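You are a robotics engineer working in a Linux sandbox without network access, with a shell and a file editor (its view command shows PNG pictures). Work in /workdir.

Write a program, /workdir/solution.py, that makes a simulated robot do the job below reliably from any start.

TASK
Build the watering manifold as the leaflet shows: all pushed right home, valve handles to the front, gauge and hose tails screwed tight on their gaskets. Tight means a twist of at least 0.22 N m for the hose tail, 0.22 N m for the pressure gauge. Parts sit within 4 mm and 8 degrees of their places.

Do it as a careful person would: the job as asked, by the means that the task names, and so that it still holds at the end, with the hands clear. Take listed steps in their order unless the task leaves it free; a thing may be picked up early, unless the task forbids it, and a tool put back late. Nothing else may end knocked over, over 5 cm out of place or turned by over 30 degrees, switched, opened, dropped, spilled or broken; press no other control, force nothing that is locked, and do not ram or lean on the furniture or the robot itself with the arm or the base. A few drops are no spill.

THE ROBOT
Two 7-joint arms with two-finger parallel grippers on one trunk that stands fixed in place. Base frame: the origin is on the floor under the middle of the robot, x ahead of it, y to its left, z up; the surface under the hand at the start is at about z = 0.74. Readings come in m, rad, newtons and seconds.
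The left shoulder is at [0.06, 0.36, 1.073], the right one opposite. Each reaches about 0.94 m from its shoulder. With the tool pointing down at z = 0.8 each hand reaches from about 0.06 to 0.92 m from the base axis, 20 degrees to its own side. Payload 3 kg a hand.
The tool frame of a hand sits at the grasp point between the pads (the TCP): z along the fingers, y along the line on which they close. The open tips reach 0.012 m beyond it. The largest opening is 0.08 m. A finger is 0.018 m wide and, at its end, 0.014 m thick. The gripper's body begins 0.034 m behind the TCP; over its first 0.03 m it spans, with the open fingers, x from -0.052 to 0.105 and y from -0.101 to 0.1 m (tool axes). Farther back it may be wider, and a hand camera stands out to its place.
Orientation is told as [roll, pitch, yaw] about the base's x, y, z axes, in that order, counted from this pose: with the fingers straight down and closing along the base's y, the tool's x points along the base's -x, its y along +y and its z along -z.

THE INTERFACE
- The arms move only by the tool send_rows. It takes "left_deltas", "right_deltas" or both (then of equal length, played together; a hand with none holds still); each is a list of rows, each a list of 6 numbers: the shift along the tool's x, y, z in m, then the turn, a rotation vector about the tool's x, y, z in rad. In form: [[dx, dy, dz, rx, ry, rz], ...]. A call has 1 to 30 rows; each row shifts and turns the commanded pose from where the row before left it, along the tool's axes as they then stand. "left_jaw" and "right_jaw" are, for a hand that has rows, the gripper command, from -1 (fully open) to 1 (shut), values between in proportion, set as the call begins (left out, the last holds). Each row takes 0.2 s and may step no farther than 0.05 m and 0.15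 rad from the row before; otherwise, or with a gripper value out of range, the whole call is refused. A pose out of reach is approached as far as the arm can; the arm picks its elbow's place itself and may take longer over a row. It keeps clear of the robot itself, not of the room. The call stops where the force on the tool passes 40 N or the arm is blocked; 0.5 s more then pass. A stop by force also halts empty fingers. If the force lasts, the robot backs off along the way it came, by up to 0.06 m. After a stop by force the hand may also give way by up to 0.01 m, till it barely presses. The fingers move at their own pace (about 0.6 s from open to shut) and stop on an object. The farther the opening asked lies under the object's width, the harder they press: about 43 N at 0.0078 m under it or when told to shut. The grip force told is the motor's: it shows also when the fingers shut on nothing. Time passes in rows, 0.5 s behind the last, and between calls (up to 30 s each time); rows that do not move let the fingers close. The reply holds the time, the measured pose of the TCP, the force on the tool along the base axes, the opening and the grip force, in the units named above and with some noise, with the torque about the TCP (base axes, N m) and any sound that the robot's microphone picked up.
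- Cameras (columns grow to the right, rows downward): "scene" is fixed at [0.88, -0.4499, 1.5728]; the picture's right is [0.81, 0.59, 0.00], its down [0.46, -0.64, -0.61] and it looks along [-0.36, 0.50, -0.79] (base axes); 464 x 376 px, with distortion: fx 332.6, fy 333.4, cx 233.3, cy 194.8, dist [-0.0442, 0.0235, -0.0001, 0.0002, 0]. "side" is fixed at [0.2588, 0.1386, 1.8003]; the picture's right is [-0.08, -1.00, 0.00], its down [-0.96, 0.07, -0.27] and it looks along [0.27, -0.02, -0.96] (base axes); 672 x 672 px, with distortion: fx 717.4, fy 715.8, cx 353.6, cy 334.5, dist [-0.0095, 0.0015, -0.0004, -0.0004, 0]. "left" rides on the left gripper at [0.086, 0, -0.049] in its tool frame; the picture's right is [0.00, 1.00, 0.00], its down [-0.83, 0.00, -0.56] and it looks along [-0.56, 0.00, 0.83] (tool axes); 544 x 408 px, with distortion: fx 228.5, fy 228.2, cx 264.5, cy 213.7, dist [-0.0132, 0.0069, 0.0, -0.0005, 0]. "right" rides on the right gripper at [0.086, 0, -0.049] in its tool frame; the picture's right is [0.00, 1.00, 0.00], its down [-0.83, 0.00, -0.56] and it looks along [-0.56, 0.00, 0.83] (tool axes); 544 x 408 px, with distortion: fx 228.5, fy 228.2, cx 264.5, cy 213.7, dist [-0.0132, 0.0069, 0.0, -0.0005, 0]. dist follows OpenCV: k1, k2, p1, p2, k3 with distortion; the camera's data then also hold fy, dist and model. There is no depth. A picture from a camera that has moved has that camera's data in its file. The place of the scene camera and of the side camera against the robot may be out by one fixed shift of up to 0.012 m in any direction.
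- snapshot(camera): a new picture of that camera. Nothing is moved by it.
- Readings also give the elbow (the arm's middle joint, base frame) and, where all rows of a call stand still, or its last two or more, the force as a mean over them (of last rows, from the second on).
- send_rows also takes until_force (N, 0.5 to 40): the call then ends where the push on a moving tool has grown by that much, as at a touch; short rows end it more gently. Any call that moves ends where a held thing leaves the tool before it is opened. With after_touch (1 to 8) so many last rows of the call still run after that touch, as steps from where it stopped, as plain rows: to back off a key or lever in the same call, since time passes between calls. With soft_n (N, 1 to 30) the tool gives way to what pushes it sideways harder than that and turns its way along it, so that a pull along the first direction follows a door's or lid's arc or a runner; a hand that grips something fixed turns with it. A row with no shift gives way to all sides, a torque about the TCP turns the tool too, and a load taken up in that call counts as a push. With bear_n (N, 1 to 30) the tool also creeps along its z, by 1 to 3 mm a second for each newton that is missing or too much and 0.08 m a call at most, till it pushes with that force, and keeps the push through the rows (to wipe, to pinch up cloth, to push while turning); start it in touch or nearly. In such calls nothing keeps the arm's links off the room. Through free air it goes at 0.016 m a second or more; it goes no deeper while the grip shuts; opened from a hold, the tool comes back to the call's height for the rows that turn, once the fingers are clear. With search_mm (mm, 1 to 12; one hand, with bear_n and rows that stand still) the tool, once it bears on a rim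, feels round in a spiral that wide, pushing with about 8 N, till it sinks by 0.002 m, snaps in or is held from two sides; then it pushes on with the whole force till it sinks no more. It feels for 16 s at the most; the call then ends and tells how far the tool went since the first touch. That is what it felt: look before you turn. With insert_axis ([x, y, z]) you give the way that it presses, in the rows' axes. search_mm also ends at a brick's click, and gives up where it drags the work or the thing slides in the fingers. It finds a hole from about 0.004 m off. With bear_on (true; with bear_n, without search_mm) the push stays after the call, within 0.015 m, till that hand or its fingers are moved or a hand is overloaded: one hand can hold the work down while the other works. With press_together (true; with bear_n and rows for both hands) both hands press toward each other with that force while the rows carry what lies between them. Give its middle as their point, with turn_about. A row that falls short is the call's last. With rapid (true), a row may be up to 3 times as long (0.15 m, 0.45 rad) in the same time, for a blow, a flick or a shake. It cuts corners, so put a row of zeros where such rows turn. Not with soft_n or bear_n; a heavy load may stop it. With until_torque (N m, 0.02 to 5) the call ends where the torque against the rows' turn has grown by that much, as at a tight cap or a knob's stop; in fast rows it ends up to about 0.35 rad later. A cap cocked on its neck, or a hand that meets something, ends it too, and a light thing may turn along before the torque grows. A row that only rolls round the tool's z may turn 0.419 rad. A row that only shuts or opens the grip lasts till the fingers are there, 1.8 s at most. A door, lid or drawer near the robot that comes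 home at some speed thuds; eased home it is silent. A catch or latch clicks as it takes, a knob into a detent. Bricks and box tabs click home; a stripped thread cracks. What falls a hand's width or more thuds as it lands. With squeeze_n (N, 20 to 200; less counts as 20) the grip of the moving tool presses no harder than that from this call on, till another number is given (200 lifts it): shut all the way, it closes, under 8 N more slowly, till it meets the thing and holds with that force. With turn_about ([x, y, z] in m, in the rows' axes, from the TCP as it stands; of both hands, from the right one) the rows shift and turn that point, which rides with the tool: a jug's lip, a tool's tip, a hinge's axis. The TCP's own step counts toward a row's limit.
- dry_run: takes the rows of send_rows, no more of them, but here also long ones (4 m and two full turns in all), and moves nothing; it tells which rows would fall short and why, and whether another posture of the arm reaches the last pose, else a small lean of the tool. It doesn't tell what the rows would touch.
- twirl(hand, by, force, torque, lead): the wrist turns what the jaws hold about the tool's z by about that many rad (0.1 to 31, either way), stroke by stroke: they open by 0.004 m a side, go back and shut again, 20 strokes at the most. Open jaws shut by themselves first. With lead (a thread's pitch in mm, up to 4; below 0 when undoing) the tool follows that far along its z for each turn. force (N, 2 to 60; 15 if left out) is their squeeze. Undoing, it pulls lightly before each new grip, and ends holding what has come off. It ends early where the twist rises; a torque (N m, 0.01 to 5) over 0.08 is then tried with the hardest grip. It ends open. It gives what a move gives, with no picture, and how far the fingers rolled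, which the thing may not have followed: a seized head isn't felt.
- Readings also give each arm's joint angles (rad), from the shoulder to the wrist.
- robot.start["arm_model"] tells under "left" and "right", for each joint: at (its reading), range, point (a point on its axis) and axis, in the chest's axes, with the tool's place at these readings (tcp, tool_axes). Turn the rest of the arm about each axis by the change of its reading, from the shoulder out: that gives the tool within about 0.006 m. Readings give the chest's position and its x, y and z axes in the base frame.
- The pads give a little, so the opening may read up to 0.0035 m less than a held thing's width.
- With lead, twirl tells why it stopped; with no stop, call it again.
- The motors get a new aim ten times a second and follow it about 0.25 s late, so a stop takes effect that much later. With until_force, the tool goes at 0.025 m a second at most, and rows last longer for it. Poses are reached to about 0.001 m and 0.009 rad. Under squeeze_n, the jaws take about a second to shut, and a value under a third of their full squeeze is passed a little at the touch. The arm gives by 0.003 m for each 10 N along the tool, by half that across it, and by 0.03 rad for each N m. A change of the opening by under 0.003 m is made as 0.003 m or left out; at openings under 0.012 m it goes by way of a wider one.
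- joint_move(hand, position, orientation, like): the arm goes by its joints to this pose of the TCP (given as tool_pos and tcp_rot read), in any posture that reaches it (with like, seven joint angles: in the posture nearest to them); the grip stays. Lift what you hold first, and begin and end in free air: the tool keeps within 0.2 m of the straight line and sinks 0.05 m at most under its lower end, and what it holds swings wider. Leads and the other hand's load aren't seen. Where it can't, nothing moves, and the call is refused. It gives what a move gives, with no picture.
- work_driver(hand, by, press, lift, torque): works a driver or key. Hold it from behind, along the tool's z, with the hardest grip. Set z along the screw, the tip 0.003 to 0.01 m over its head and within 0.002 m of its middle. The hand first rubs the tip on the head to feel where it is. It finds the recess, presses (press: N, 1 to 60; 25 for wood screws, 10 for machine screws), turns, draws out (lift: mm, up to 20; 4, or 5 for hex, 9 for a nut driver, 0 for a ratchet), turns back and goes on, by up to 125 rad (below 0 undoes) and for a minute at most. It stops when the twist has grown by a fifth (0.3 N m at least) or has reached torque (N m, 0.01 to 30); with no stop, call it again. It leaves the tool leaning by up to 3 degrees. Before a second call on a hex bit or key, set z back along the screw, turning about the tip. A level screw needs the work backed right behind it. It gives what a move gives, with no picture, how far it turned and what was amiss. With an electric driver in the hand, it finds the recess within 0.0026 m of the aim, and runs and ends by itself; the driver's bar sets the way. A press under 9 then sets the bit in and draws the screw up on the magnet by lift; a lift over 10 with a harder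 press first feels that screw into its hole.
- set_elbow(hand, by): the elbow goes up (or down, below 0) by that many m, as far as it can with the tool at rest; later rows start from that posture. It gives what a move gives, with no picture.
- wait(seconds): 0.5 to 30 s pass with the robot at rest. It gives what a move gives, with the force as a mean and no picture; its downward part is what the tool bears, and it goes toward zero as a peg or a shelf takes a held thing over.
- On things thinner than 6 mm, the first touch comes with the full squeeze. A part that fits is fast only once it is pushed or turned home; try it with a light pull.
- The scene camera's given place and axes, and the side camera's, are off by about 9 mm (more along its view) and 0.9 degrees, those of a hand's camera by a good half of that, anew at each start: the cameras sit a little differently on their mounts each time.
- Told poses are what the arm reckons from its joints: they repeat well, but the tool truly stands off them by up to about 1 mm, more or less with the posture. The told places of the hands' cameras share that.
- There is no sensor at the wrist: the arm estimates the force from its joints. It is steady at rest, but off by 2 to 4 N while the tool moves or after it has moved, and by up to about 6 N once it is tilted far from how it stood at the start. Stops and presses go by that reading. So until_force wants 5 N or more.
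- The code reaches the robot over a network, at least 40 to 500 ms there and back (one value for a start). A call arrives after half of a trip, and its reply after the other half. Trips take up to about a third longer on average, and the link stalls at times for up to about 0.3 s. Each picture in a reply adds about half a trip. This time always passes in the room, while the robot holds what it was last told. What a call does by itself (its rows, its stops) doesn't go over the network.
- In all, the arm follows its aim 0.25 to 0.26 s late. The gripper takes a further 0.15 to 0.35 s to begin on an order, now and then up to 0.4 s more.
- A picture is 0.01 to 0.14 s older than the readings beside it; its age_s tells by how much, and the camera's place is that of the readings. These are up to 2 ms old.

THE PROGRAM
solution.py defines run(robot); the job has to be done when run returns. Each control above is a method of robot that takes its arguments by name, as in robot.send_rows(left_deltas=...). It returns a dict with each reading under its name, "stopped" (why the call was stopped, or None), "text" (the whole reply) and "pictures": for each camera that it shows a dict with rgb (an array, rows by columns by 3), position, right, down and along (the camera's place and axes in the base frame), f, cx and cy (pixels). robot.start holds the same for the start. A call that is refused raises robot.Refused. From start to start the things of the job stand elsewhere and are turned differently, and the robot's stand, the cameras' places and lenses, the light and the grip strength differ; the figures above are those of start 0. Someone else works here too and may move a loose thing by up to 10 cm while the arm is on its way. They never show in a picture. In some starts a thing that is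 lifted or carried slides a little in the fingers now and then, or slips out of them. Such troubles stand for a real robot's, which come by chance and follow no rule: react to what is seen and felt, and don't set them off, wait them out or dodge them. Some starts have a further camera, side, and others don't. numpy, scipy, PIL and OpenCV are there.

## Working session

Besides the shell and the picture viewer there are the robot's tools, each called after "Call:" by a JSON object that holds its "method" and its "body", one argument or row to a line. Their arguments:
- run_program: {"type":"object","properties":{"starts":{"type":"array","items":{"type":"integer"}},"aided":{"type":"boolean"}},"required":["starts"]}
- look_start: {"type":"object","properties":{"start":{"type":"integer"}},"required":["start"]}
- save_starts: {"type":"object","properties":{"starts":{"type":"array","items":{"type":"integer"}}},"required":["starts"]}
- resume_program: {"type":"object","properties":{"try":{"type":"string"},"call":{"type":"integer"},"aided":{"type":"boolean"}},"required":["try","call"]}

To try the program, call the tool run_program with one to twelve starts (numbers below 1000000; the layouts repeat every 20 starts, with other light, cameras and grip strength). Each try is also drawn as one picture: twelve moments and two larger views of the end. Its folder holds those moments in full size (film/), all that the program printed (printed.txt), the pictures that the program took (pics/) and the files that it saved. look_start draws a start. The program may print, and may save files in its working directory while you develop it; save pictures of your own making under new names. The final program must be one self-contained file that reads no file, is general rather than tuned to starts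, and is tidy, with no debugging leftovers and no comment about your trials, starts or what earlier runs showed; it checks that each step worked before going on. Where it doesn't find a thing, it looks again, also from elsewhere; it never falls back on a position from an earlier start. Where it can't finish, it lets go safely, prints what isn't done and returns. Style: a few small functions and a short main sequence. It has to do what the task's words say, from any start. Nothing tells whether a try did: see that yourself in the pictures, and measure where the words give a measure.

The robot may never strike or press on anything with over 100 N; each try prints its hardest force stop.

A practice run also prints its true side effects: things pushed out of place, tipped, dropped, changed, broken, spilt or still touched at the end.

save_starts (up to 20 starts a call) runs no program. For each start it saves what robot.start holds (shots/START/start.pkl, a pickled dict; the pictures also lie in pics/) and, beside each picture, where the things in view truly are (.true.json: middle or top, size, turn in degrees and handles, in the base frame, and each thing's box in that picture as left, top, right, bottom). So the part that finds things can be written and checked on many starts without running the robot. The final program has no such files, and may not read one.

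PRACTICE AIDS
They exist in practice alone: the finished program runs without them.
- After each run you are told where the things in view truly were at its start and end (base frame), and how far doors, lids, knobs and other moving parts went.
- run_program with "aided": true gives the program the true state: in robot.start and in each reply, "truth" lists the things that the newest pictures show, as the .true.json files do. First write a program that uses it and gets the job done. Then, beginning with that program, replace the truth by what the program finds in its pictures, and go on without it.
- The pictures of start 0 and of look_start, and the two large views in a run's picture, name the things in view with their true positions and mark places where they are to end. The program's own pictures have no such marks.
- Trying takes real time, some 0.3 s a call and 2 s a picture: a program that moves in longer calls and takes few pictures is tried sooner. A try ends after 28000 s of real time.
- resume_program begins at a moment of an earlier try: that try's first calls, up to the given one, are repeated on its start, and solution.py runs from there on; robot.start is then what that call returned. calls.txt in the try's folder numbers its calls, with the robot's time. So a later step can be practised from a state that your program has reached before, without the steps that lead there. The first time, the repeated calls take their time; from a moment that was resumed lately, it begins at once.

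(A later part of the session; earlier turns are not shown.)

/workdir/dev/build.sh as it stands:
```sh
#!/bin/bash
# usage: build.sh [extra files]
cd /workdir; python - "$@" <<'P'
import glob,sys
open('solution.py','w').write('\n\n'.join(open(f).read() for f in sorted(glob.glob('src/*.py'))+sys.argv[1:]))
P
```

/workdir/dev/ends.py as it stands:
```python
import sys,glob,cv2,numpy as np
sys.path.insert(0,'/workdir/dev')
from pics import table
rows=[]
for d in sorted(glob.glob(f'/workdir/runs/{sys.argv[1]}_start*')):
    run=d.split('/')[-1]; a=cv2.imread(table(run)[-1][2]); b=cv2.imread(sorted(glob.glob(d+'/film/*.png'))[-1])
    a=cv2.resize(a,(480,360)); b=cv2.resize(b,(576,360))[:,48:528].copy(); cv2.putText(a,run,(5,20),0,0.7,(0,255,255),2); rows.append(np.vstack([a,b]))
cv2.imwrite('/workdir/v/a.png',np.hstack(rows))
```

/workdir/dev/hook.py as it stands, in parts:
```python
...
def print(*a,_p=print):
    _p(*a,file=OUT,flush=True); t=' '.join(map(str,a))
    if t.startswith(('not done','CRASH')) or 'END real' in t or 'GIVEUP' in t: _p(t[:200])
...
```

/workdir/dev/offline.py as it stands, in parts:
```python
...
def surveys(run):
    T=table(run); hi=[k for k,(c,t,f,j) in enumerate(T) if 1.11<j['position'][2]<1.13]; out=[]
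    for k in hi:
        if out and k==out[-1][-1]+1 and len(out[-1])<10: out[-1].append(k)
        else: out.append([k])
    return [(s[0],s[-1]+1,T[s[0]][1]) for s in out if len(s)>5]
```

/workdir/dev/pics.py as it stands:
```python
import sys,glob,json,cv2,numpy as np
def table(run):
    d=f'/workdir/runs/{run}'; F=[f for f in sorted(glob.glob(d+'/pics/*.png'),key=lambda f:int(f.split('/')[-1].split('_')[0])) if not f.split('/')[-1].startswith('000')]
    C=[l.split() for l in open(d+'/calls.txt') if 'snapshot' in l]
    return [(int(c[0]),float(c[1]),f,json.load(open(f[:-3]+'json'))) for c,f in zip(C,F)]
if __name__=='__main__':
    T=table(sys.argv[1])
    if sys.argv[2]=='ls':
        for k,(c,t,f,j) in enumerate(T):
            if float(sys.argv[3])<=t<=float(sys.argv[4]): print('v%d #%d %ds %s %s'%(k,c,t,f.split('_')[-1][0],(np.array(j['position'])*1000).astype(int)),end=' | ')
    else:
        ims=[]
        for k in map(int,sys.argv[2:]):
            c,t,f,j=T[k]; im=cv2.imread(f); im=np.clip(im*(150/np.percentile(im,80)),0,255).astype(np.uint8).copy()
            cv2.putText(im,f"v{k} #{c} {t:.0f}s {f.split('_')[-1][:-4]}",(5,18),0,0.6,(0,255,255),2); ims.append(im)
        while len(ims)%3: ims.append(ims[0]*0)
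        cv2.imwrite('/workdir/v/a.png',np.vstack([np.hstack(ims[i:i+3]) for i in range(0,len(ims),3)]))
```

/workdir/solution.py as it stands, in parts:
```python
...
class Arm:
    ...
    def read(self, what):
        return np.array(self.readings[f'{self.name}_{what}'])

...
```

```bash
cd /workdir; cat src/c_view.py src/e_find.py
```

```text
# ---------------------------------------------------------------- pictures

def hand_boxes(opening):
    """The hand as boxes in the tool frame, the fingers first."""
    boxes = []
    for side in (-1, 1):
        for thick, back, front in ((0.015, -0.009, 0.012), (0.026, -0.034, -0.009)):
            near, far = sorted(side * (opening / 2 + np.array([0, thick])))
            boxes.append([(-0.0095, near, back), (0.0095, far, front)])
    return np.array(boxes + [[(-0.022, -0.101, -0.1), (0.022, 0.101, -0.034)],
                             [(-0.034, -0.101, -0.15), (0.034, 0.101, -0.06)],
                             [(-0.052, -0.017, -0.08), (-0.02, 0.017, -0.044)],
                             [(0.02, -0.016, -0.1), (0.11, 0.016, -0.047)],
                             [(-0.046, -0.046, -0.26), (0.046, 0.046, -0.1)]])


def corners(boxes):
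    return np.array([corner for box in boxes for corner in itertools.product(*box.T)])


def log_colour(rgb):
    r, g, b = np.moveaxis(np.log(rgb + 4), -1, 0)
    return np.stack([(r + g + b) / 3, r - g, b - g], -1)


class Camera:
    """What is learnt about a hand camera: how it sits on its mount and how it shows the table's green."""

    def __init__(self):
        self.mount, self.green = np.zeros(6), None

    def learn_green(self, views):
        spots = np.array(list(itertools.product(np.arange(0.32, 0.75, 0.01), np.arange(-0.4, 0.5, 0.01), [TABLE])))
        seen = np.vstack([log_colour(v.sample(v.rgb, v.project(spots[v.shows(spots)]))) for v in views])
        tint = seen[:, 1] + seen[:, 2]
        self.green = np.median(seen[tint < np.percentile(tint, 85)], axis=0)


class View:
    """A picture from a hand camera."""

    def __init__(self, picture, camera, tool, opening):
        self.picture, self.camera = picture, camera
        u, _, vt = np.linalg.svd(np.stack([picture['right'], picture['down'], picture['along']], 1))
        self.told = Pose(np.array(picture['position']), u @ vt)
        self.rgb = cv2.GaussianBlur(picture['rgb'].astype(np.float32), (0, 0), 0.8)
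        self.tones = self.rgb @ np.float32([[0.33, -1.2, 0.8], [0.34, 2.4, 0.0], [0.33, -1.2, -0.8]])
        self.tool, self.opening, self.cached = tool, opening, {}

    @property
    def pose(self):
        return self.told @ Pose(self.camera.mount[3:], turn(self.camera.mount[:3]))

    def project(self, points):
        p, lens = self.pose.inverse() @ points, self.picture
        x, y = [np.clip(p[..., k] / np.maximum(p[..., 2], 1e-3), -3, 3) for k in (0, 1)]
        k1, k2, p1, p2, k3 = lens['dist']
        r = x * x + y * y
        gain = 1 + np.minimum(r, 3) * (k1 + np.minimum(r, 3) * k2)
        return np.stack([lens['f'] * (x * gain + 2 * p1 * x * y + p2 * (r + 2 * x * x)) + lens['cx'],
                         lens['fy'] * (y * gain + p1 * (r + 2 * y * y) + 2 * p2 * x * y) + lens['cy']], -1)

    @staticmethod
    def sample(image, pixels):
        if pixels.size == 0:
            return np.zeros(pixels.shape[:-1] + image.shape[2:], np.float32)
        grid = pixels.astype(np.float32).reshape(len(pixels), -1, 2)
        return cv2.remap(image, grid, None, cv2.INTER_LINEAR).reshape(pixels.shape[:-1] + image.shape[2:])

    def open_view(self):
        """1 where the hand itself is not in the way."""
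        key = ('open', *self.camera.mount)
        if key not in self.cached:
            mask = np.ones(self.rgb.shape[:2], np.float32)
            for box in hand_boxes(self.opening)[:5]:
                pixels = self.project(self.tool @ corners([box]))
                cv2.fillConvexPoly(mask, cv2.convexHull(np.round(pixels).astype(np.int32)), 0)
            size = 7 if self.camera.mount.any() else 31
            self.cached[key] = cv2.erode(mask, np.ones((size, size)), borderValue=0)
        return self.cached[key]

    def shows(self, points):
        return self.sample(self.open_view(), self.project(points)) > 0.99

    def paints(self):
        """For each pixel, how likely each paint is. A thin dark line counts as black, however blurred."""
        if 'paints' not in self.cached:
            colour, like = log_colour(self.rgb) - self.camera.green, []
            for first, last, spread, lightness in PAINTS.values():
                run, tint = np.subtract(last, first), colour[..., 1:] - first
                beside = tint - np.clip(tint @ run / (run @ run), 0, 1)[..., None] * run
                beyond = colour[..., 0] - np.clip(colour[..., 0], *lightness)
                like.append((1 + (beside ** 2).sum(-1) / spread ** 2 / 6 + (beyond / 0.35) ** 2) ** -4)
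            dip = cv2.morphologyEx(colour[..., 0], cv2.MORPH_BLACKHAT, np.ones((9, 9)))
            line = np.clip(dip / 0.4 - 0.5, 0, 1)
            shares = like / (sum(like) + 0.01) * (1 - line)
            shares[HUES['black']] += line
            self.cached['paints'] = np.moveaxis(shares, 0, -1).astype(np.float32, order='C')
        return self.cached['paints']

    def edges_near(self, points, directions, reach):
        """The picture's edges within reach (pixels) of a contour: pixel, normal and strength of each."""
        pixels = self.project(points)
        along = unit(self.project(points + directions * 0.0005) - pixels)
        normals = along[:, ::-1] * [1, -1]
        offsets = np.arange(-reach - 1.5, reach + 1.6, 0.5)
        lines = pixels[:, None] + offsets[:, None] * normals[:, None]
        tones = sum(self.sample(self.tones, lines + k * along[:, None]) for k in (-1, 0, 1)) / 3
        slope = np.linalg.norm(tones[:, 4:] - tones[:, :-4], axis=-1) / (tones[..., 0].mean(1, keepdims=True) + 25)
        left, middle, right = slope[:, :-2], slope[:, 1:-1], slope[:, 2:]
        offsets = offsets[3:-3]
        peaks = np.minimum(middle, 0.25) * ((middle >= left) & (middle > right)) * np.exp(-0.5 * (offsets / reach) ** 2)
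        best = (np.arange(len(points)), peaks.argmax(1))
        fine = 0.25 * (left - right)[best] / np.minimum((left + right - 2 * middle)[best], -1e-6)
        found = pixels + (offsets[best[1]] + np.clip(fine, -0.25, 0.25))[:, None] * normals
        return found, normals, np.where(peaks[best] > 0, np.clip(middle[best] / 0.12 - 0.25, 0, 1), 0)


def fit_edges(views, shapes, place, values, spread, reaches=(4, 3, 2, 1.5)):
    """Adjusts values till the shapes, at the poses that place(values) gives, lie on the pictures' edges.

    spread tells how far off each value may be. Returns the values and the share of the contours that was met.
    """
    first = np.array(values, float)
    steps, met = np.zeros(len(first)), 0.0
    for reach in reaches:
        matches = []
        for (k, pose), view in itertools.product(enumerate(place(first + steps * spread)), views):
            points, directions = shapes[k].contour(pose.inverse() @ view.pose.pos)
            shown = view.shows(pose @ points)
            if shown.sum() > 5:
                matches.append((view, k, points[shown],
                                *view.edges_near(pose @ points[shown], directions[shown] @ pose.rot.T, reach)))
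        if not matches:
            break
        weights = np.concatenate([match[-1] for match in matches])

        def misses(steps):
            poses = place(first + steps * spread)
            return np.concatenate([((view.project(poses[k] @ points) - found) * normals).sum(1)
                                   for view, k, points, found, normals, _ in matches])

        def residuals(steps):
            miss = misses(steps) / (0.25 * reach)
            return np.r_[np.sign(miss) * np.sqrt(weights * np.log1p(miss ** 2)), steps]

        steps = least_squares(residuals, steps, max_nfev=12).x
        met = np.mean(weights * (np.abs(misses(steps)) < 1))
    place(first + steps * spread)
    return first + steps * spread, met
# ---------------------------------------------------------------- finding things

@dataclass(eq=False)
class Thing:
    name: str
    pose: Pose
    mounted: bool = False  # on the manifold, finished or not
    fitted: bool = False
    vague: bool = False  # it is not sure how it lies

    @property
    def shape(self):
        return SHAPES[self.name]

    @property
    def middle(self):
        return self.pose @ self.shape.inside.mean(0)

    @property
    def skin(self):
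        return self.pose @ self.shape.skin


class Evidence:
    """For each small cell of the space over the table: how much of each paint the views see in it."""
    CELL, LOW, COUNT, RIM = 0.004, np.array([0.16, -0.68, TABLE + 0.002]), (200, 365, 21), 70

    def __init__(self, views):
        self.doubt = 0.0  # for each spot: what is taken off the score of anything that seems to be there
        self.ground = self.LOW + np.moveaxis(np.indices((*self.COUNT[:2], 1)), 0, -1)[:, :, 0] * self.CELL
        layers = []
        for level in range(self.COUNT[2]):
            points, seen, count = self.ground + UP * level * self.CELL, 0, 0.3
            for view in views:
                pixels = view.project(points)
                shown = view.sample(view.open_view(), pixels)[..., None]
                seen, count = seen + shown * view.sample(view.paints(), pixels), count + shown
            layers.append(np.moveaxis(seen / count, -1, 0))
        self.paint = np.pad(np.stack(layers, 1), [(0, 0), (0, 0), (self.RIM,) * 2, (self.RIM,) * 2])
        self.paint[HUES['table']] = np.minimum(self.paint[HUES['table']] / 0.3, 1)  # a few views prove a cell empty
        self.empty = self.paint[HUES['table'], :, self.RIM:-self.RIM, self.RIM:-self.RIM] > 0.5
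        _, patches = cv2.connectedComponents(self.empty[0].astype(np.uint8))
        self.bare = patches == np.bincount(patches[self.empty[0]], minlength=1).argmax()

    def near(self, points, distance):
        """The spots that have one of those points over them, give or take that distance."""
        return cKDTree(points[:, :2]).query(self.ground[..., :2], distance_upper_bound=distance)[0] < distance

    def mean(self, points, colours):
        """The mean of those paints at those points, for each shift of the points over the table."""
        cells = np.round((points - UP * self.LOW[2]) / self.CELL).astype(int) + [self.RIM, self.RIM, 0]
        kept = (points[:, 2] > TABLE) & (cells[:, 2] < self.COUNT[2])
        return sum(self.paint[colour, z, x:x + self.COUNT[0], y:y + self.COUNT[1]]
                   for (x, y, z), colour in zip(cells[kept], colours[kept])) / kept.sum()

    def scores(self, shape, pose):
        own, beside = [self.mean(pose @ points, shape.colours(points)) for points in (shape.inside, shape.around)]
        hollow, free = [self.mean(pose @ points, np.full(len(points), HUES['table']))
                        for points in (shape.inside, shape.around)]
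        solid = shape is not SHAPES['gasket']
        return own - 0.4 * beside + 0.5 * solid * (free - hollow) - self.doubt

    def candidates(self, name, poses, others):
        """Likely places for such a thing that are clear of the others, with their scores, the best first."""
        close, peaks, tried = distance_transform_edt(~self.bare) * self.CELL < 0.06, [], []
        for pose in poses:
            scores = close * (self.scores(SHAPES[name], pose) - 0.1 * (pose.axis[2] < 0.9))
            tops = (scores > 0.2) & (scores == cv2.dilate(scores, np.ones((7, 7))))
            peaks += [(score, spot, pose) for score, spot in zip(scores[tops], self.ground[tops] * [1, 1, 0])]
        for score, spot, pose in sorted(peaks, key=lambda peak: -peak[0]):
            if not any(np.abs(spot - other).max() < 0.014 and pose.axis @ axis > 0.85 for other, axis in tried):
                tried.append((spot, pose.axis))
                thing = Thing(name, pose.moved(spot))
                if not any(overlap(thing, other) for other in others):
                    yield score, thing
            if len(tried) == 200:
                return


def overlap(thing, other):
    """Whether the thing takes the other's space. A gasket is so thin that much of it is close to what it lies on."""
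    shared = np.mean(other.shape.distance(other.pose.inverse() @ thing.pose @ thing.shape.inside) < 0.001)
    return shared > (0.45 if thing.name == 'gasket' else 0.08)


def likeness(thing, views):
    """The share of a thing's place that has the thing's colours in the views."""
    points, shares = thing.pose @ thing.shape.inside, []
    for view in views:
        paints = view.sample(view.paints(), view.project(points))
        shares += list(paints[np.arange(len(points)), thing.shape.colours(thing.shape.inside)][view.shows(points)])
    return np.mean(shares) if shares else 0.0


def contrasts(face, views):
    """For each view that shows a round face: how bright its rim is against its middle."""
    circle, ratios = np.array([turn(UP * angle) @ X for angle in deg(np.arange(0, 360, 15))]), []
    for view in views:
        if view.shows(face @ (circle * 0.02)).all() and unit(view.pose.pos - face.pos) @ face.axis > 0.4:
            rim, middle = [np.median(view.sample(view.rgb, view.project(face @ (circle * radius + UP * 0.001))))
                           for radius in (0.015, 0.006)]
            ratios.append(rim / max(middle, 1))
    return ratios


def right_way_round(cap, views):
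    """That pose of the stop end, or the reverse: its ends have the same outline, but its mouth is dark within."""
    def darkness(pose):
        return np.sum(np.sign(np.subtract(contrasts(pose @ frame(z=length), views), 1.35)))

    length = SHAPES['stop end'].edges[:, 2].max()
    return min(cap, cap @ frame(z=length, pitch=np.pi), key=darkness)


def resting_poses(name, leaning):
    """The ways in which a part may rest on the table, or lean on something, with its middle over the origin."""
    shape, yaws = SHAPES[name], deg(np.arange(0, 360, 30))
    attitudes = [(0, 0), *LYING[name.split()[-1]]]
    if leaning:
        attitudes = itertools.product(range(30, 180, 20), range(0, 360, 45 if 'valve' in name else 360))
    poses = [frame(yaw=yaw, pitch=deg(tilt)) @ frame(yaw=deg(roll))
             for tilt, roll in attitudes for yaw in (yaws if tilt % 180 or 'valve' in name else [0])]
    return [grounded(shape, pose.moved(-(pose @ shape.inside.mean(0)))) for pose in poses]


def grounded(shape, pose):
    return pose.moved(UP * (TABLE - (pose @ shape.edges[:, :3])[:, 2].min()))


def nudged(pose, values):
    """The pose after a shift and a turn about its own origin, in base axes."""
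    return Pose(pose.pos + values[:3], turn(values[3:]) @ pose.rot)


def calibrate(arm, views, things):
    """Finds how the arm's camera sits on its mount, and with it the true places of things that stand on the table."""
    def place(values):
        arm.camera.mount = values[:6]
        return [nudged(thing.pose, np.r_[x, y, 0, 0, 0, yaw])
                for thing, (x, y, yaw) in zip(things, values[6:].reshape(-1, 3))]

    spread = np.r_[[0.01] * 3, [0.006] * 3, [0.008, 0.008, 0.04] * len(things)]
    values, met = fit_edges(views, [thing.shape for thing in things], place, np.r_[arm.camera.mount, 0 * spread[6:]],
                            spread, (14, 11, 8, 6, 4, 3, 2, 1.5, 1.5))
    for thing, pose in zip(things, place(values)):
        thing.pose = pose
    return met


def refine(thing, views, reaches=(4, 3, 2, 1.5), spread=(0.004, 0.004, 0, 0, 0, 0.3)):
    """Lays a thing on the edges in the views that show it best. Returns the share of its contours that was met."""
    def place(values):
        return [Pose(middle + values[:3], turn(values[3:])) @ thing.pose.moved(-middle)]

    def remoteness(view):
        return np.linalg.norm(view.pose.pos - middle) + (not view.shows(thing.middle[None])[0])

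    upright = thing.pose.axis[2] > 0.9
    middle = thing.pose.pos if upright else thing.middle
    spread = np.multiply(spread, [1, 1, 1, 1, 1, thing.name.endswith(('valve', 'strip')) or not upright])
    values, met = fit_edges(sorted(views, key=remoteness)[:6], [thing.shape], place, np.zeros(6), spread, reaches)
    thing.pose = place(values)[0]
    return met


def search(name, count, evidence, views, others, level, leaning):
    """Rated guesses for count such parts at that level over the table."""
    others, poses = list(others), [pose.moved(UP * level) for pose in resting_poses(name, leaning)]
    for score, thing in itertools.islice(evidence.candidates(name, poses, others), 50 if leaning else count + 6):
        if name == 'stop end':
            thing.pose = right_way_round(thing.pose, views)
        met = 0 if leaning else refine(thing, views)
        plain = thing.pose.tilt < 0.1 and score + 2 * met > 2
        if plain:
            others.append(thing)
        else:
            tipped = replace(thing)
            freely = refine(tipped, views, (8, 6, 4, 3, 2, 1.5), (0.004, 0.004, 0.004, 0.15, 0.15, 0.3))
            if freely > met + 0.1:
                thing, met = tipped, freely
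            if name == 'stop end' and thing.pose.tilt < 0.2:  # it is too squat for so slight a tilt to be told
                thing.pose = frame(*thing.middle - thing.shape.inside.mean(0))
        if name not in VALVES or name == max(VALVES, key=lambda valve: likeness(Thing(valve, thing.pose), views)):
            yield score + 2 * met, thing
            count -= plain
        if not count:
            return
```

```bash
cd /workdir; dev/build.sh; python -c "import ast;ast.parse(open('solution.py').read())"; awk 'length>120' solution.py | wc -l; grep -nE "open\(|pickle|truth|TODO|debug" solution.py | head; cp solution.py /tmp/solution_096.py; rm -rf /tmp/src_096; cp -r src /tmp/src_096
```

```text
0
```

Call:
{"method": "run_program", "body": {
  "starts": [62,63,64,65]
}}

```text
start 62: the program ran to its end; ended at 1858 s after 764 calls; force stops 0; side effects: none; picture: runs/096_start62/film.png
truly, at the start (base frame, m): white riser middle [0.315, 0.234, 0.775], turned -1.0 degrees; red outlet valve middle [0.638, 0.215, 0.778], turned 47.0 degrees; black gasket middle [0.469, 0.053, 0.761], turned -95.0 degrees; white riser middle [0.651, 0.013, 0.775], turned 44.0 degrees; blue outlet valve middle [0.515, 0.313, 0.778], turned 24.0 degrees; black gasket middle [0.464, -0.012, 0.761], turned -95.0 degrees; white riser middle [0.513, 0.153, 0.775], turned -164.0 degrees; yellow outlet valve middle [0.439, 0.224, 0.778], turned -56.0 degrees; black gasket middle [0.458, -0.077, 0.761], turned -95.0 degrees; white riser middle [0.309, -0.173, 0.775], turned 89.0 degrees; threaded adaptor middle [0.648, -0.229, 0.765], turned -136.0 degrees; black gasket middle [0.452, -0.141, 0.761], turned -95.0 degrees; grey stop end middle [0.649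, -0.091, 0.754], turned 7.0 degrees; hose tail middle [0.35, -0.08, 0.761], turned -102.0 degrees; hose tail middle [0.422, -0.265, 0.754], turned -174.0 degrees; hose tail middle [0.341, -0.257, 0.761], turned -64.0 degrees
truly, at the end (base frame, m): white riser middle [0.568, -0.193, 0.83], turned -45.0 degrees; red outlet valve middle [0.557, 0.092, 0.879], turned -91.0 degrees; black gasket middle [0.567, -0.003, 0.905], turned -133.0 degrees; white riser middle [0.568, 0.092, 0.83], turned 60.0 degrees; blue outlet valve middle [0.557, -0.003, 0.879], turned -90.0 degrees; black gasket middle [0.569, -0.098, 0.905], turned -133.0 degrees; white riser middle [0.568, -0.003, 0.83], turned -165.0 degrees; yellow outlet valve middle [0.558, -0.097, 0.879], turned -90.0 degrees; black gasket middle [0.567, -0.193, 0.879], turned -91.0 degrees; white riser middle [0.568, -0.098, 0.83], turned 105.0 degrees; threaded adaptor middle [0.568, -0.193, 0.866], turned -106.0 degrees; black gasket middle [0.568, 0.092, 0.905], turned -98.0 degrees; grey stop end middle [0.568, -0.259, 0.776], turned -180.0 degrees; hose tail middle [0.568, 0.092, 0.928], turned -103.0 degrees; hose tail middle [0.568, -0.097, 0.928], turned 60.0 degrees; hose tail middle [0.568, -0.003, 0.928], turned -61.0 degrees
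fitting the gasket: the gasket could not be held lightly

start 63: the program ran to its end; ended at 1857 s after 773 calls; force stops 0; side effects: none; picture: runs/096_start63/film.png
truly, at the start (base frame, m): white riser middle [0.511, 0.327, 0.775], turned -163.0 degrees; red outlet valve middle [0.724, 0.366, 0.778], turned -102.0 degrees; black gasket middle [0.572, 0.108, 0.761], turned -92.0 degrees; white riser middle [0.727, 0.18, 0.775], turned -164.0 degrees; blue outlet valve middle [0.577, 0.348, 0.778], turned -79.0 degrees; black gasket middle [0.57, 0.043, 0.761], turned -92.0 degrees; white riser middle [0.447, 0.334, 0.775], turned 157.0 degrees; yellow outlet valve middle [0.506, 0.2, 0.778], turned -125.0 degrees; black gasket middle [0.567, -0.022, 0.761], turned -92.0 degrees; white riser middle [0.414, -0.075, 0.775], turned 27.0 degrees; threaded adaptor middle [0.496, 0.093, 0.765], turned -175.0 degrees; black gasket middle [0.565, -0.087, 0.761], turned -92.0 degrees; grey stop end middle [0.773, -0.159, 0.754], turned 96.0 degrees; hose tail middle [0.464, -0.018, 0.761], turned -103.0 degrees; hose tail middle [0.58, -0.205, 0.761], turned -61.0 degrees; hose tail middle [0.405, -0.141, 0.761], turned -86.0 degrees
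truly, at the end (base frame, m): white riser middle [0.668, 0.097, 0.83], turned 149.0 degrees; red outlet valve middle [0.657, 0.193, 0.879], turned -91.0 degrees; black gasket middle [0.668, -0.092, 0.879], turned -92.0 degrees; white riser middle [0.668, -0.093, 0.83], turned -165.0 degrees; blue outlet valve middle [0.657, 0.097, 0.879], turned -91.0 degrees; black gasket middle [0.668, 0.192, 0.905], turned -121.0 degrees; white riser middle [0.668, 0.002, 0.83], turned 119.0 degrees; yellow outlet valve middle [0.657, 0.002, 0.879], turned -90.0 degrees; black gasket middle [0.667, 0.002, 0.905], turned -135.0 degrees; white riser middle [0.668, 0.193, 0.83], turned 75.0 degrees; threaded adaptor middle [0.668, -0.093, 0.866], turned -180.0 degrees; black gasket middle [0.668, 0.097, 0.905], turned -106.0 degrees; grey stop end middle [0.668, -0.159, 0.776], turned 180.0 degrees; hose tail middle [0.668, 0.193, 0.928], turned -103.0 degrees; hose tail middle [0.668, 0.097, 0.928], turned -32.0 degrees; hose tail middle [0.668, 0.002, 0.928], turned -87.0 degrees

start 64: the program ran to its end; ended at 1740 s after 843 calls; force stops 0; side effects: none; picture: runs/096_start64/film.png
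truly, at the start (base frame, m): white riser middle [0.624, 0.365, 0.775], turned 35.0 degrees; red outlet valve middle [0.714, 0.268, 0.778], turned 163.0 degrees; black gasket middle [0.52, 0.236, 0.761], turned -88.0 degrees; white riser middle [0.755, 0.092, 0.775], turned -179.0 degrees; blue outlet valve middle [0.692, 0.377, 0.778], turned 166.0 degrees; black gasket middle [0.523, 0.171, 0.761], turned -88.0 degrees; white riser middle [0.393, 0.142, 0.775], turned -83.0 degrees; yellow outlet valve middle [0.417, 0.23, 0.778], turned -86.0 degrees; black gasket middle [0.525, 0.106, 0.761], turned -88.0 degrees; white riser middle [0.46, 0.317, 0.775], turned 35.0 degrees; threaded adaptor middle [0.356, 0.065, 0.765], turned -55.0 degrees; black gasket middle [0.528, 0.041, 0.761], turned -88.0 degrees; grey stop end middle [0.729, 0.031, 0.754], turned 69.0 degrees; hose tail middle [0.449, 0.064, 0.761], turned -100.0 degrees; hose tail middle [0.517, -0.079, 0.754], turned 7.0 degrees; hose tail middle [0.365, -0.111, 0.754], turned -162.0 degrees
truly, at the end (base frame, m): white riser middle [0.618, 0.242, 0.83], turned 3.0 degrees; red outlet valve middle [0.607, 0.243, 0.879], turned -90.0 degrees; black gasket middle [0.618, 0.147, 0.905], turned -135.0 degrees; white riser middle [0.618, -0.043, 0.83], turned 165.0 degrees; blue outlet valve middle [0.607, 0.148, 0.879], turned -91.0 degrees; black gasket middle [0.527, 0.181, 0.76], turned -89.0 degrees; white riser middle [0.618, 0.052, 0.83], turned -113.0 degrees; yellow outlet valve middle [0.607, 0.053, 0.879], turned -91.0 degrees; black gasket middle [0.618, 0.242, 0.905], turned -136.0 degrees; white riser middle [0.618, 0.147, 0.83], turned 19.0 degrees; threaded adaptor middle [0.618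, -0.043, 0.866], turned -55.0 degrees; black gasket middle [0.529, 0.048, 0.761], turned -97.0 degrees; grey stop end middle [0.618, -0.108, 0.776], turned 180.0 degrees; hose tail middle [0.583, -0.22, 0.761], turned -99.0 degrees; hose tail middle [0.517, -0.079, 0.754], turned 7.0 degrees; hose tail middle [0.365, -0.111, 0.754], turned -162.0 degrees
fitting the gasket: the gasket is not seen where it should be
fitting the gasket: nothing can be shifted to make room
fitting the gasket: nothing can be shifted to make room
fitting the gasket: nothing can be shifted to make room
fitting the gasket: nothing can be shifted to make room
fitting the gasket: nothing can be shifted to make room
fitting the gasket: nothing can be shifted to make room
fitting the gasket: nothing can be shifted to make room
fitting the gasket: nothing can be shifted to make room
fitting the gasket: nothing can be shifted to make room
fitting the gasket: nothing can be shifted to make room
fitting the gasket: nothing can be shifted to make room
not done: gasket, gasket, hose tail, hose tail, hose tail, gauge

start 65: the program ran to its end; ended at 1831 s after 782 calls; force stops 0; side effects: none; picture: runs/096_start65/film.png
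truly, at the start (base frame, m): white riser middle [0.36, 0.175, 0.775], turned 66.0 degrees; red outlet valve middle [0.683, 0.271, 0.778], turned -33.0 degrees; black gasket middle [0.4, 0.088, 0.761], turned -89.0 degrees; white riser middle [0.642, 0.152, 0.775], turned -119.0 degrees; blue outlet valve middle [0.515, 0.279, 0.778], turned 63.0 degrees; black gasket middle [0.401, 0.023, 0.761], turned -89.0 degrees; white riser middle [0.63, 0.003, 0.775], turned 158.0 degrees; yellow outlet valve middle [0.367, 0.23, 0.778], turned -91.0 degrees; black gasket middle [0.402, -0.042, 0.761], turned -89.0 degrees; white riser middle [0.338, 0.105, 0.775], turned -105.0 degrees; threaded adaptor middle [0.302, -0.337, 0.765], turned -63.0 degrees; black gasket middle [0.403, -0.107, 0.761], turned -89.0 degrees; grey stop end middle [0.451, -0.232, 0.754], turned 178.0 degrees; hose tail middle [0.271, -0.067, 0.761], turned -89.0 degrees; hose tail middle [0.293, -0.13, 0.761], turned -100.0 degrees; hose tail middle [0.361, -0.202, 0.754], turned -89.0 degrees
truly, at the end (base frame, m): white riser middle [0.518, 0.048, 0.83], turned 48.0 degrees; red outlet valve middle [0.507, 0.143, 0.879], turned -90.0 degrees; black gasket middle [0.518, 0.048, 0.905], turned -97.0 degrees; white riser middle [0.518, 0.143, 0.83], turned -105.0 degrees; blue outlet valve middle [0.507, 0.048, 0.879], turned -90.0 degrees; black gasket middle [0.518, -0.142, 0.879], turned -106.0 degrees; white riser middle [0.518, -0.142, 0.83], turned 90.0 degrees; yellow outlet valve middle [0.507, -0.048, 0.879], turned -91.0 degrees; black gasket middle [0.518, 0.142, 0.905], turned -75.0 degrees; white riser middle [0.518, -0.048, 0.83], turned -135.0 degrees; threaded adaptor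 middle [0.518, -0.143, 0.866], turned -15.0 degrees; black gasket middle [0.518, -0.048, 0.905], turned -106.0 degrees; grey stop end middle [0.518, -0.209, 0.776], turned 0.0 degrees; hose tail middle [0.518, 0.143, 0.928], turned -89.0 degrees; hose tail middle [0.518, 0.048, 0.928], turned -95.0 degrees; hose tail middle [0.518, -0.048, 0.928], turned 44.0 degrees
fitting the riser: the part has slipped out of the right hand
fitting the gauge: the part has slipped out of the left hand
```

```bash
cd /workdir; ls runs | tail -4; python dev/ends.py 096
```

```text
096_start62
096_start63
096_start64
096_start65
```

View /workdir/v/a.png

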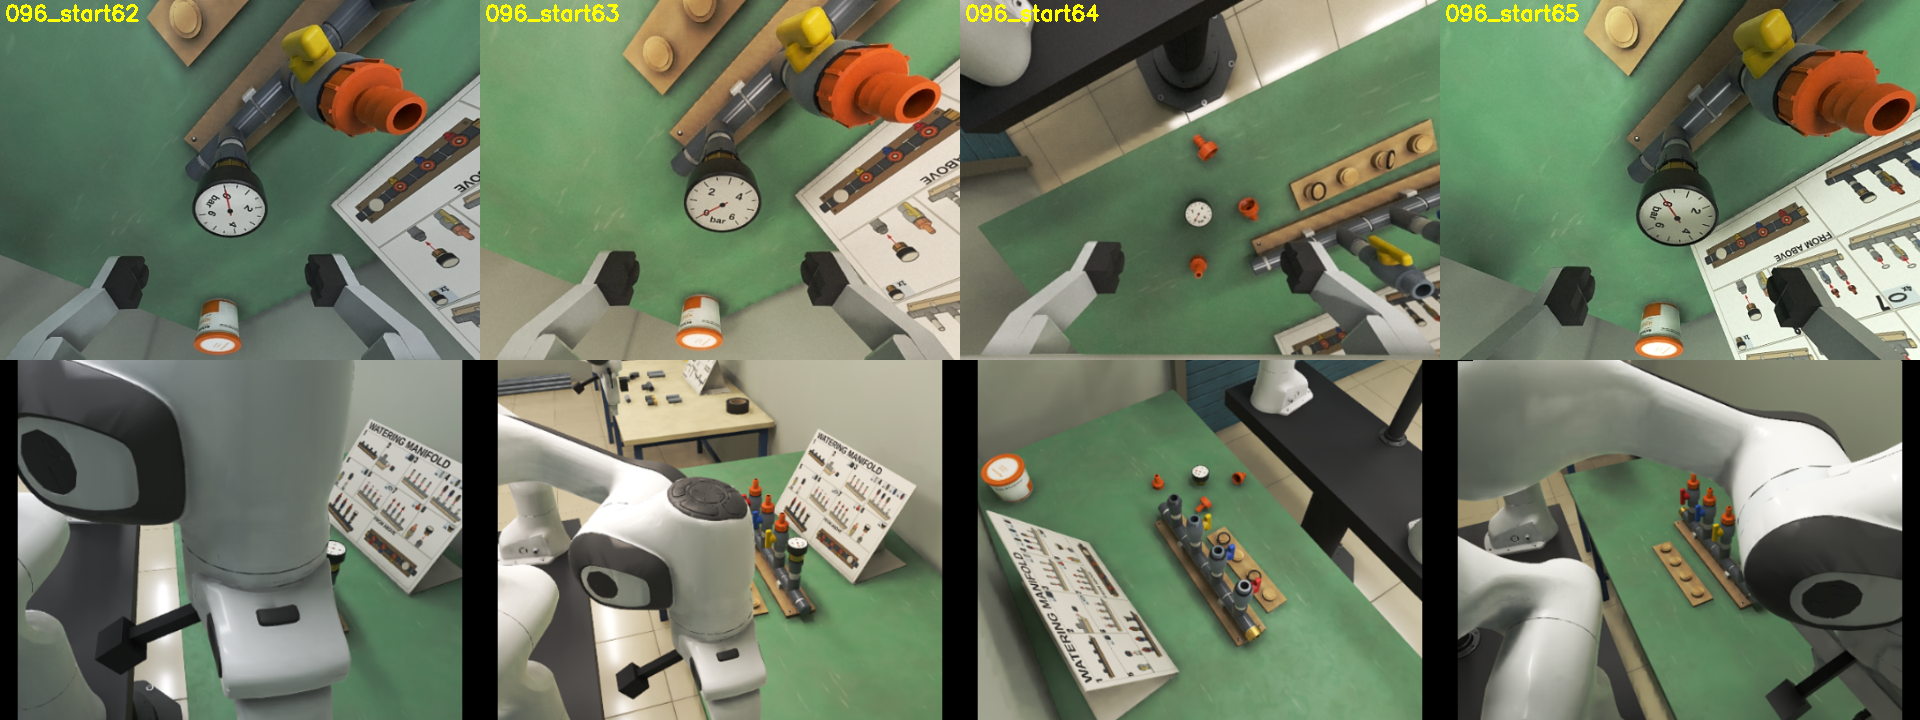

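```bash
cd /workdir; cat > /tmp/t2.py <<'EOF'
exec(open('/workdir/dev/offline.py').read())
for run,lo,hi in (('096_start64',0,1100),):
    print(run,surveys(run))
    T=table(run)
    print('; '.join('%d #%d %ds %s %s'%(k,T[k][0],T[k][1],T[k][2].split('_')[-1][0],np.round(T[k][3]['position'],2)) for k in range(len(T)) if lo<T[k][1]<hi and not 1.11<T[k][3]['position'][2]<1.13))
EOF
PYTHONPATH=$PYTHONPATH:dev timeout 560 python /tmp/t2.py 2>&1 | tail -50
```

```text
096_start64 [(0, 10, 5.6), (66, 76, 713.6), (79, 89, 847.5), (90, 100, 939.7), (101, 111, 1028.3), (112, 122, 1123.7), (123, 133, 1210.8), (134, 144, 1305.5), (145, 155, 1397.5), (156, 166, 1488.7), (167, 177, 1582.3), (178, 188, 1673.2)]
10 #24 46s r [0.5  0.23 0.93]; 11 #26 49s r [0.44 0.13 0.93]; 12 #28 52s r [0.56 0.03 0.97]; 13 #30 55s r [0.54 0.04 0.95]; 14 #32 59s r [0.61 0.1  0.96]; 15 #35 72s l [0.5  0.04 0.93]; 16 #37 75s l [0.45 0.14 0.93]; 17 #39 78s l [0.57 0.14 0.97]; 18 #41 81s l [0.54 0.23 0.95]; 19 #43 85s l [0.62 0.17 0.96]; 20 #47 119s r [ 0.65 -0.01  0.87]; 21 #51 125s r [ 0.65 -0.01  0.81]; 22 #62 145s r [ 0.57 -0.21  0.92]; 23 #66 151s r [ 0.57 -0.21  0.86]; 24 #71 162s r [ 0.62 -0.26  0.76]; 25 #78 179s r [ 0.62 -0.21  0.81]; 26 #82 189s l [0.54 0.34 0.91]; 27 #86 195s l [0.54 0.34 0.85]; 28 #91 201s l [0.53 0.27 0.96]; 29 #105 221s l [0.53 0.27 0.95]; 30 #109 235s r [0.41 0.24 0.91]; 31 #113 241s r [0.42 0.24 0.85]; 32 #118 248s r [0.56 0.09 0.95]; 33 #132 268s r [0.56 0.09 0.95]; 34 #134 272s r [0.35 0.07 0.91]; 35 #138 278s r [0.35 0.07 0.84]; 36 #143 285s r [0.54 0.01 0.95]; 37 #155 303s r [0.54 0.01 0.95]; 38 #158 315s l [0.67 0.11 0.91]; 39 #162 321s l [0.67 0.11 0.85]; 40 #167 328s l [0.54 0.   0.96]; 41 #174 341s l [0.54 0.   0.95]; 42 #176 345s l [0.75 0.33 0.9 ]; 43 #180 352s l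 [0.76 0.33 0.84]; 44 #185 361s l [0.53 0.26 0.99]; 45 #199 381s l [0.54 0.26 0.99]; 46 #202 388s l [0.75 0.43 0.9 ]; 47 #206 394s l [0.75 0.43 0.84]; 48 #211 404s l [0.54 0.19 0.99]; 49 #225 424s l [0.54 0.19 0.99]; 50 #229 437s r [0.35 0.18 0.9 ]; 51 #233 443s r [0.36 0.18 0.84]; 52 #238 451s r [0.54 0.01 0.99]; 53 #244 463s r [0.54 0.01 0.99]; 54 #249 476s l [0.29 0.13 0.88]; 55 #253 482s l [0.29 0.12 0.82]; 56 #258 489s l [0.56 0.02 0.97]; 57 #264 502s l [0.56 0.02 0.97]; 58 #268 510s l [0.44 0.1  0.87]; 59 #286 533s l [0.44 0.1  0.83]; 60 #291 541s l [0.56 0.3  1.  ]; 61 #326 598s l [0.43 0.23 0.87]; 62 #344 621s l [0.43 0.23 0.83]; 63 #349 629s l [0.56 0.21 1.  ]; 64 #383 683s l [0.44 0.17 0.87]; 65 #392 696s l [0.53 0.05 1.01]; 76 #425 785s l [0.39 0.13 0.87]; 77 #429 792s l [0.39 0.12 0.81]; 78 #445 824s l [0.53 0.05 1.01]; 89 #488 918s l [0.53 0.05 1.02]; 100 #530 1012s l [0.53 0.05 1.01]
```

```bash
cd /workdir; python dev/pics.py 096_start64 4 11 16 54 58 59 61 62 64 70 76 83 >/dev/null
```

```text
(no output)
```

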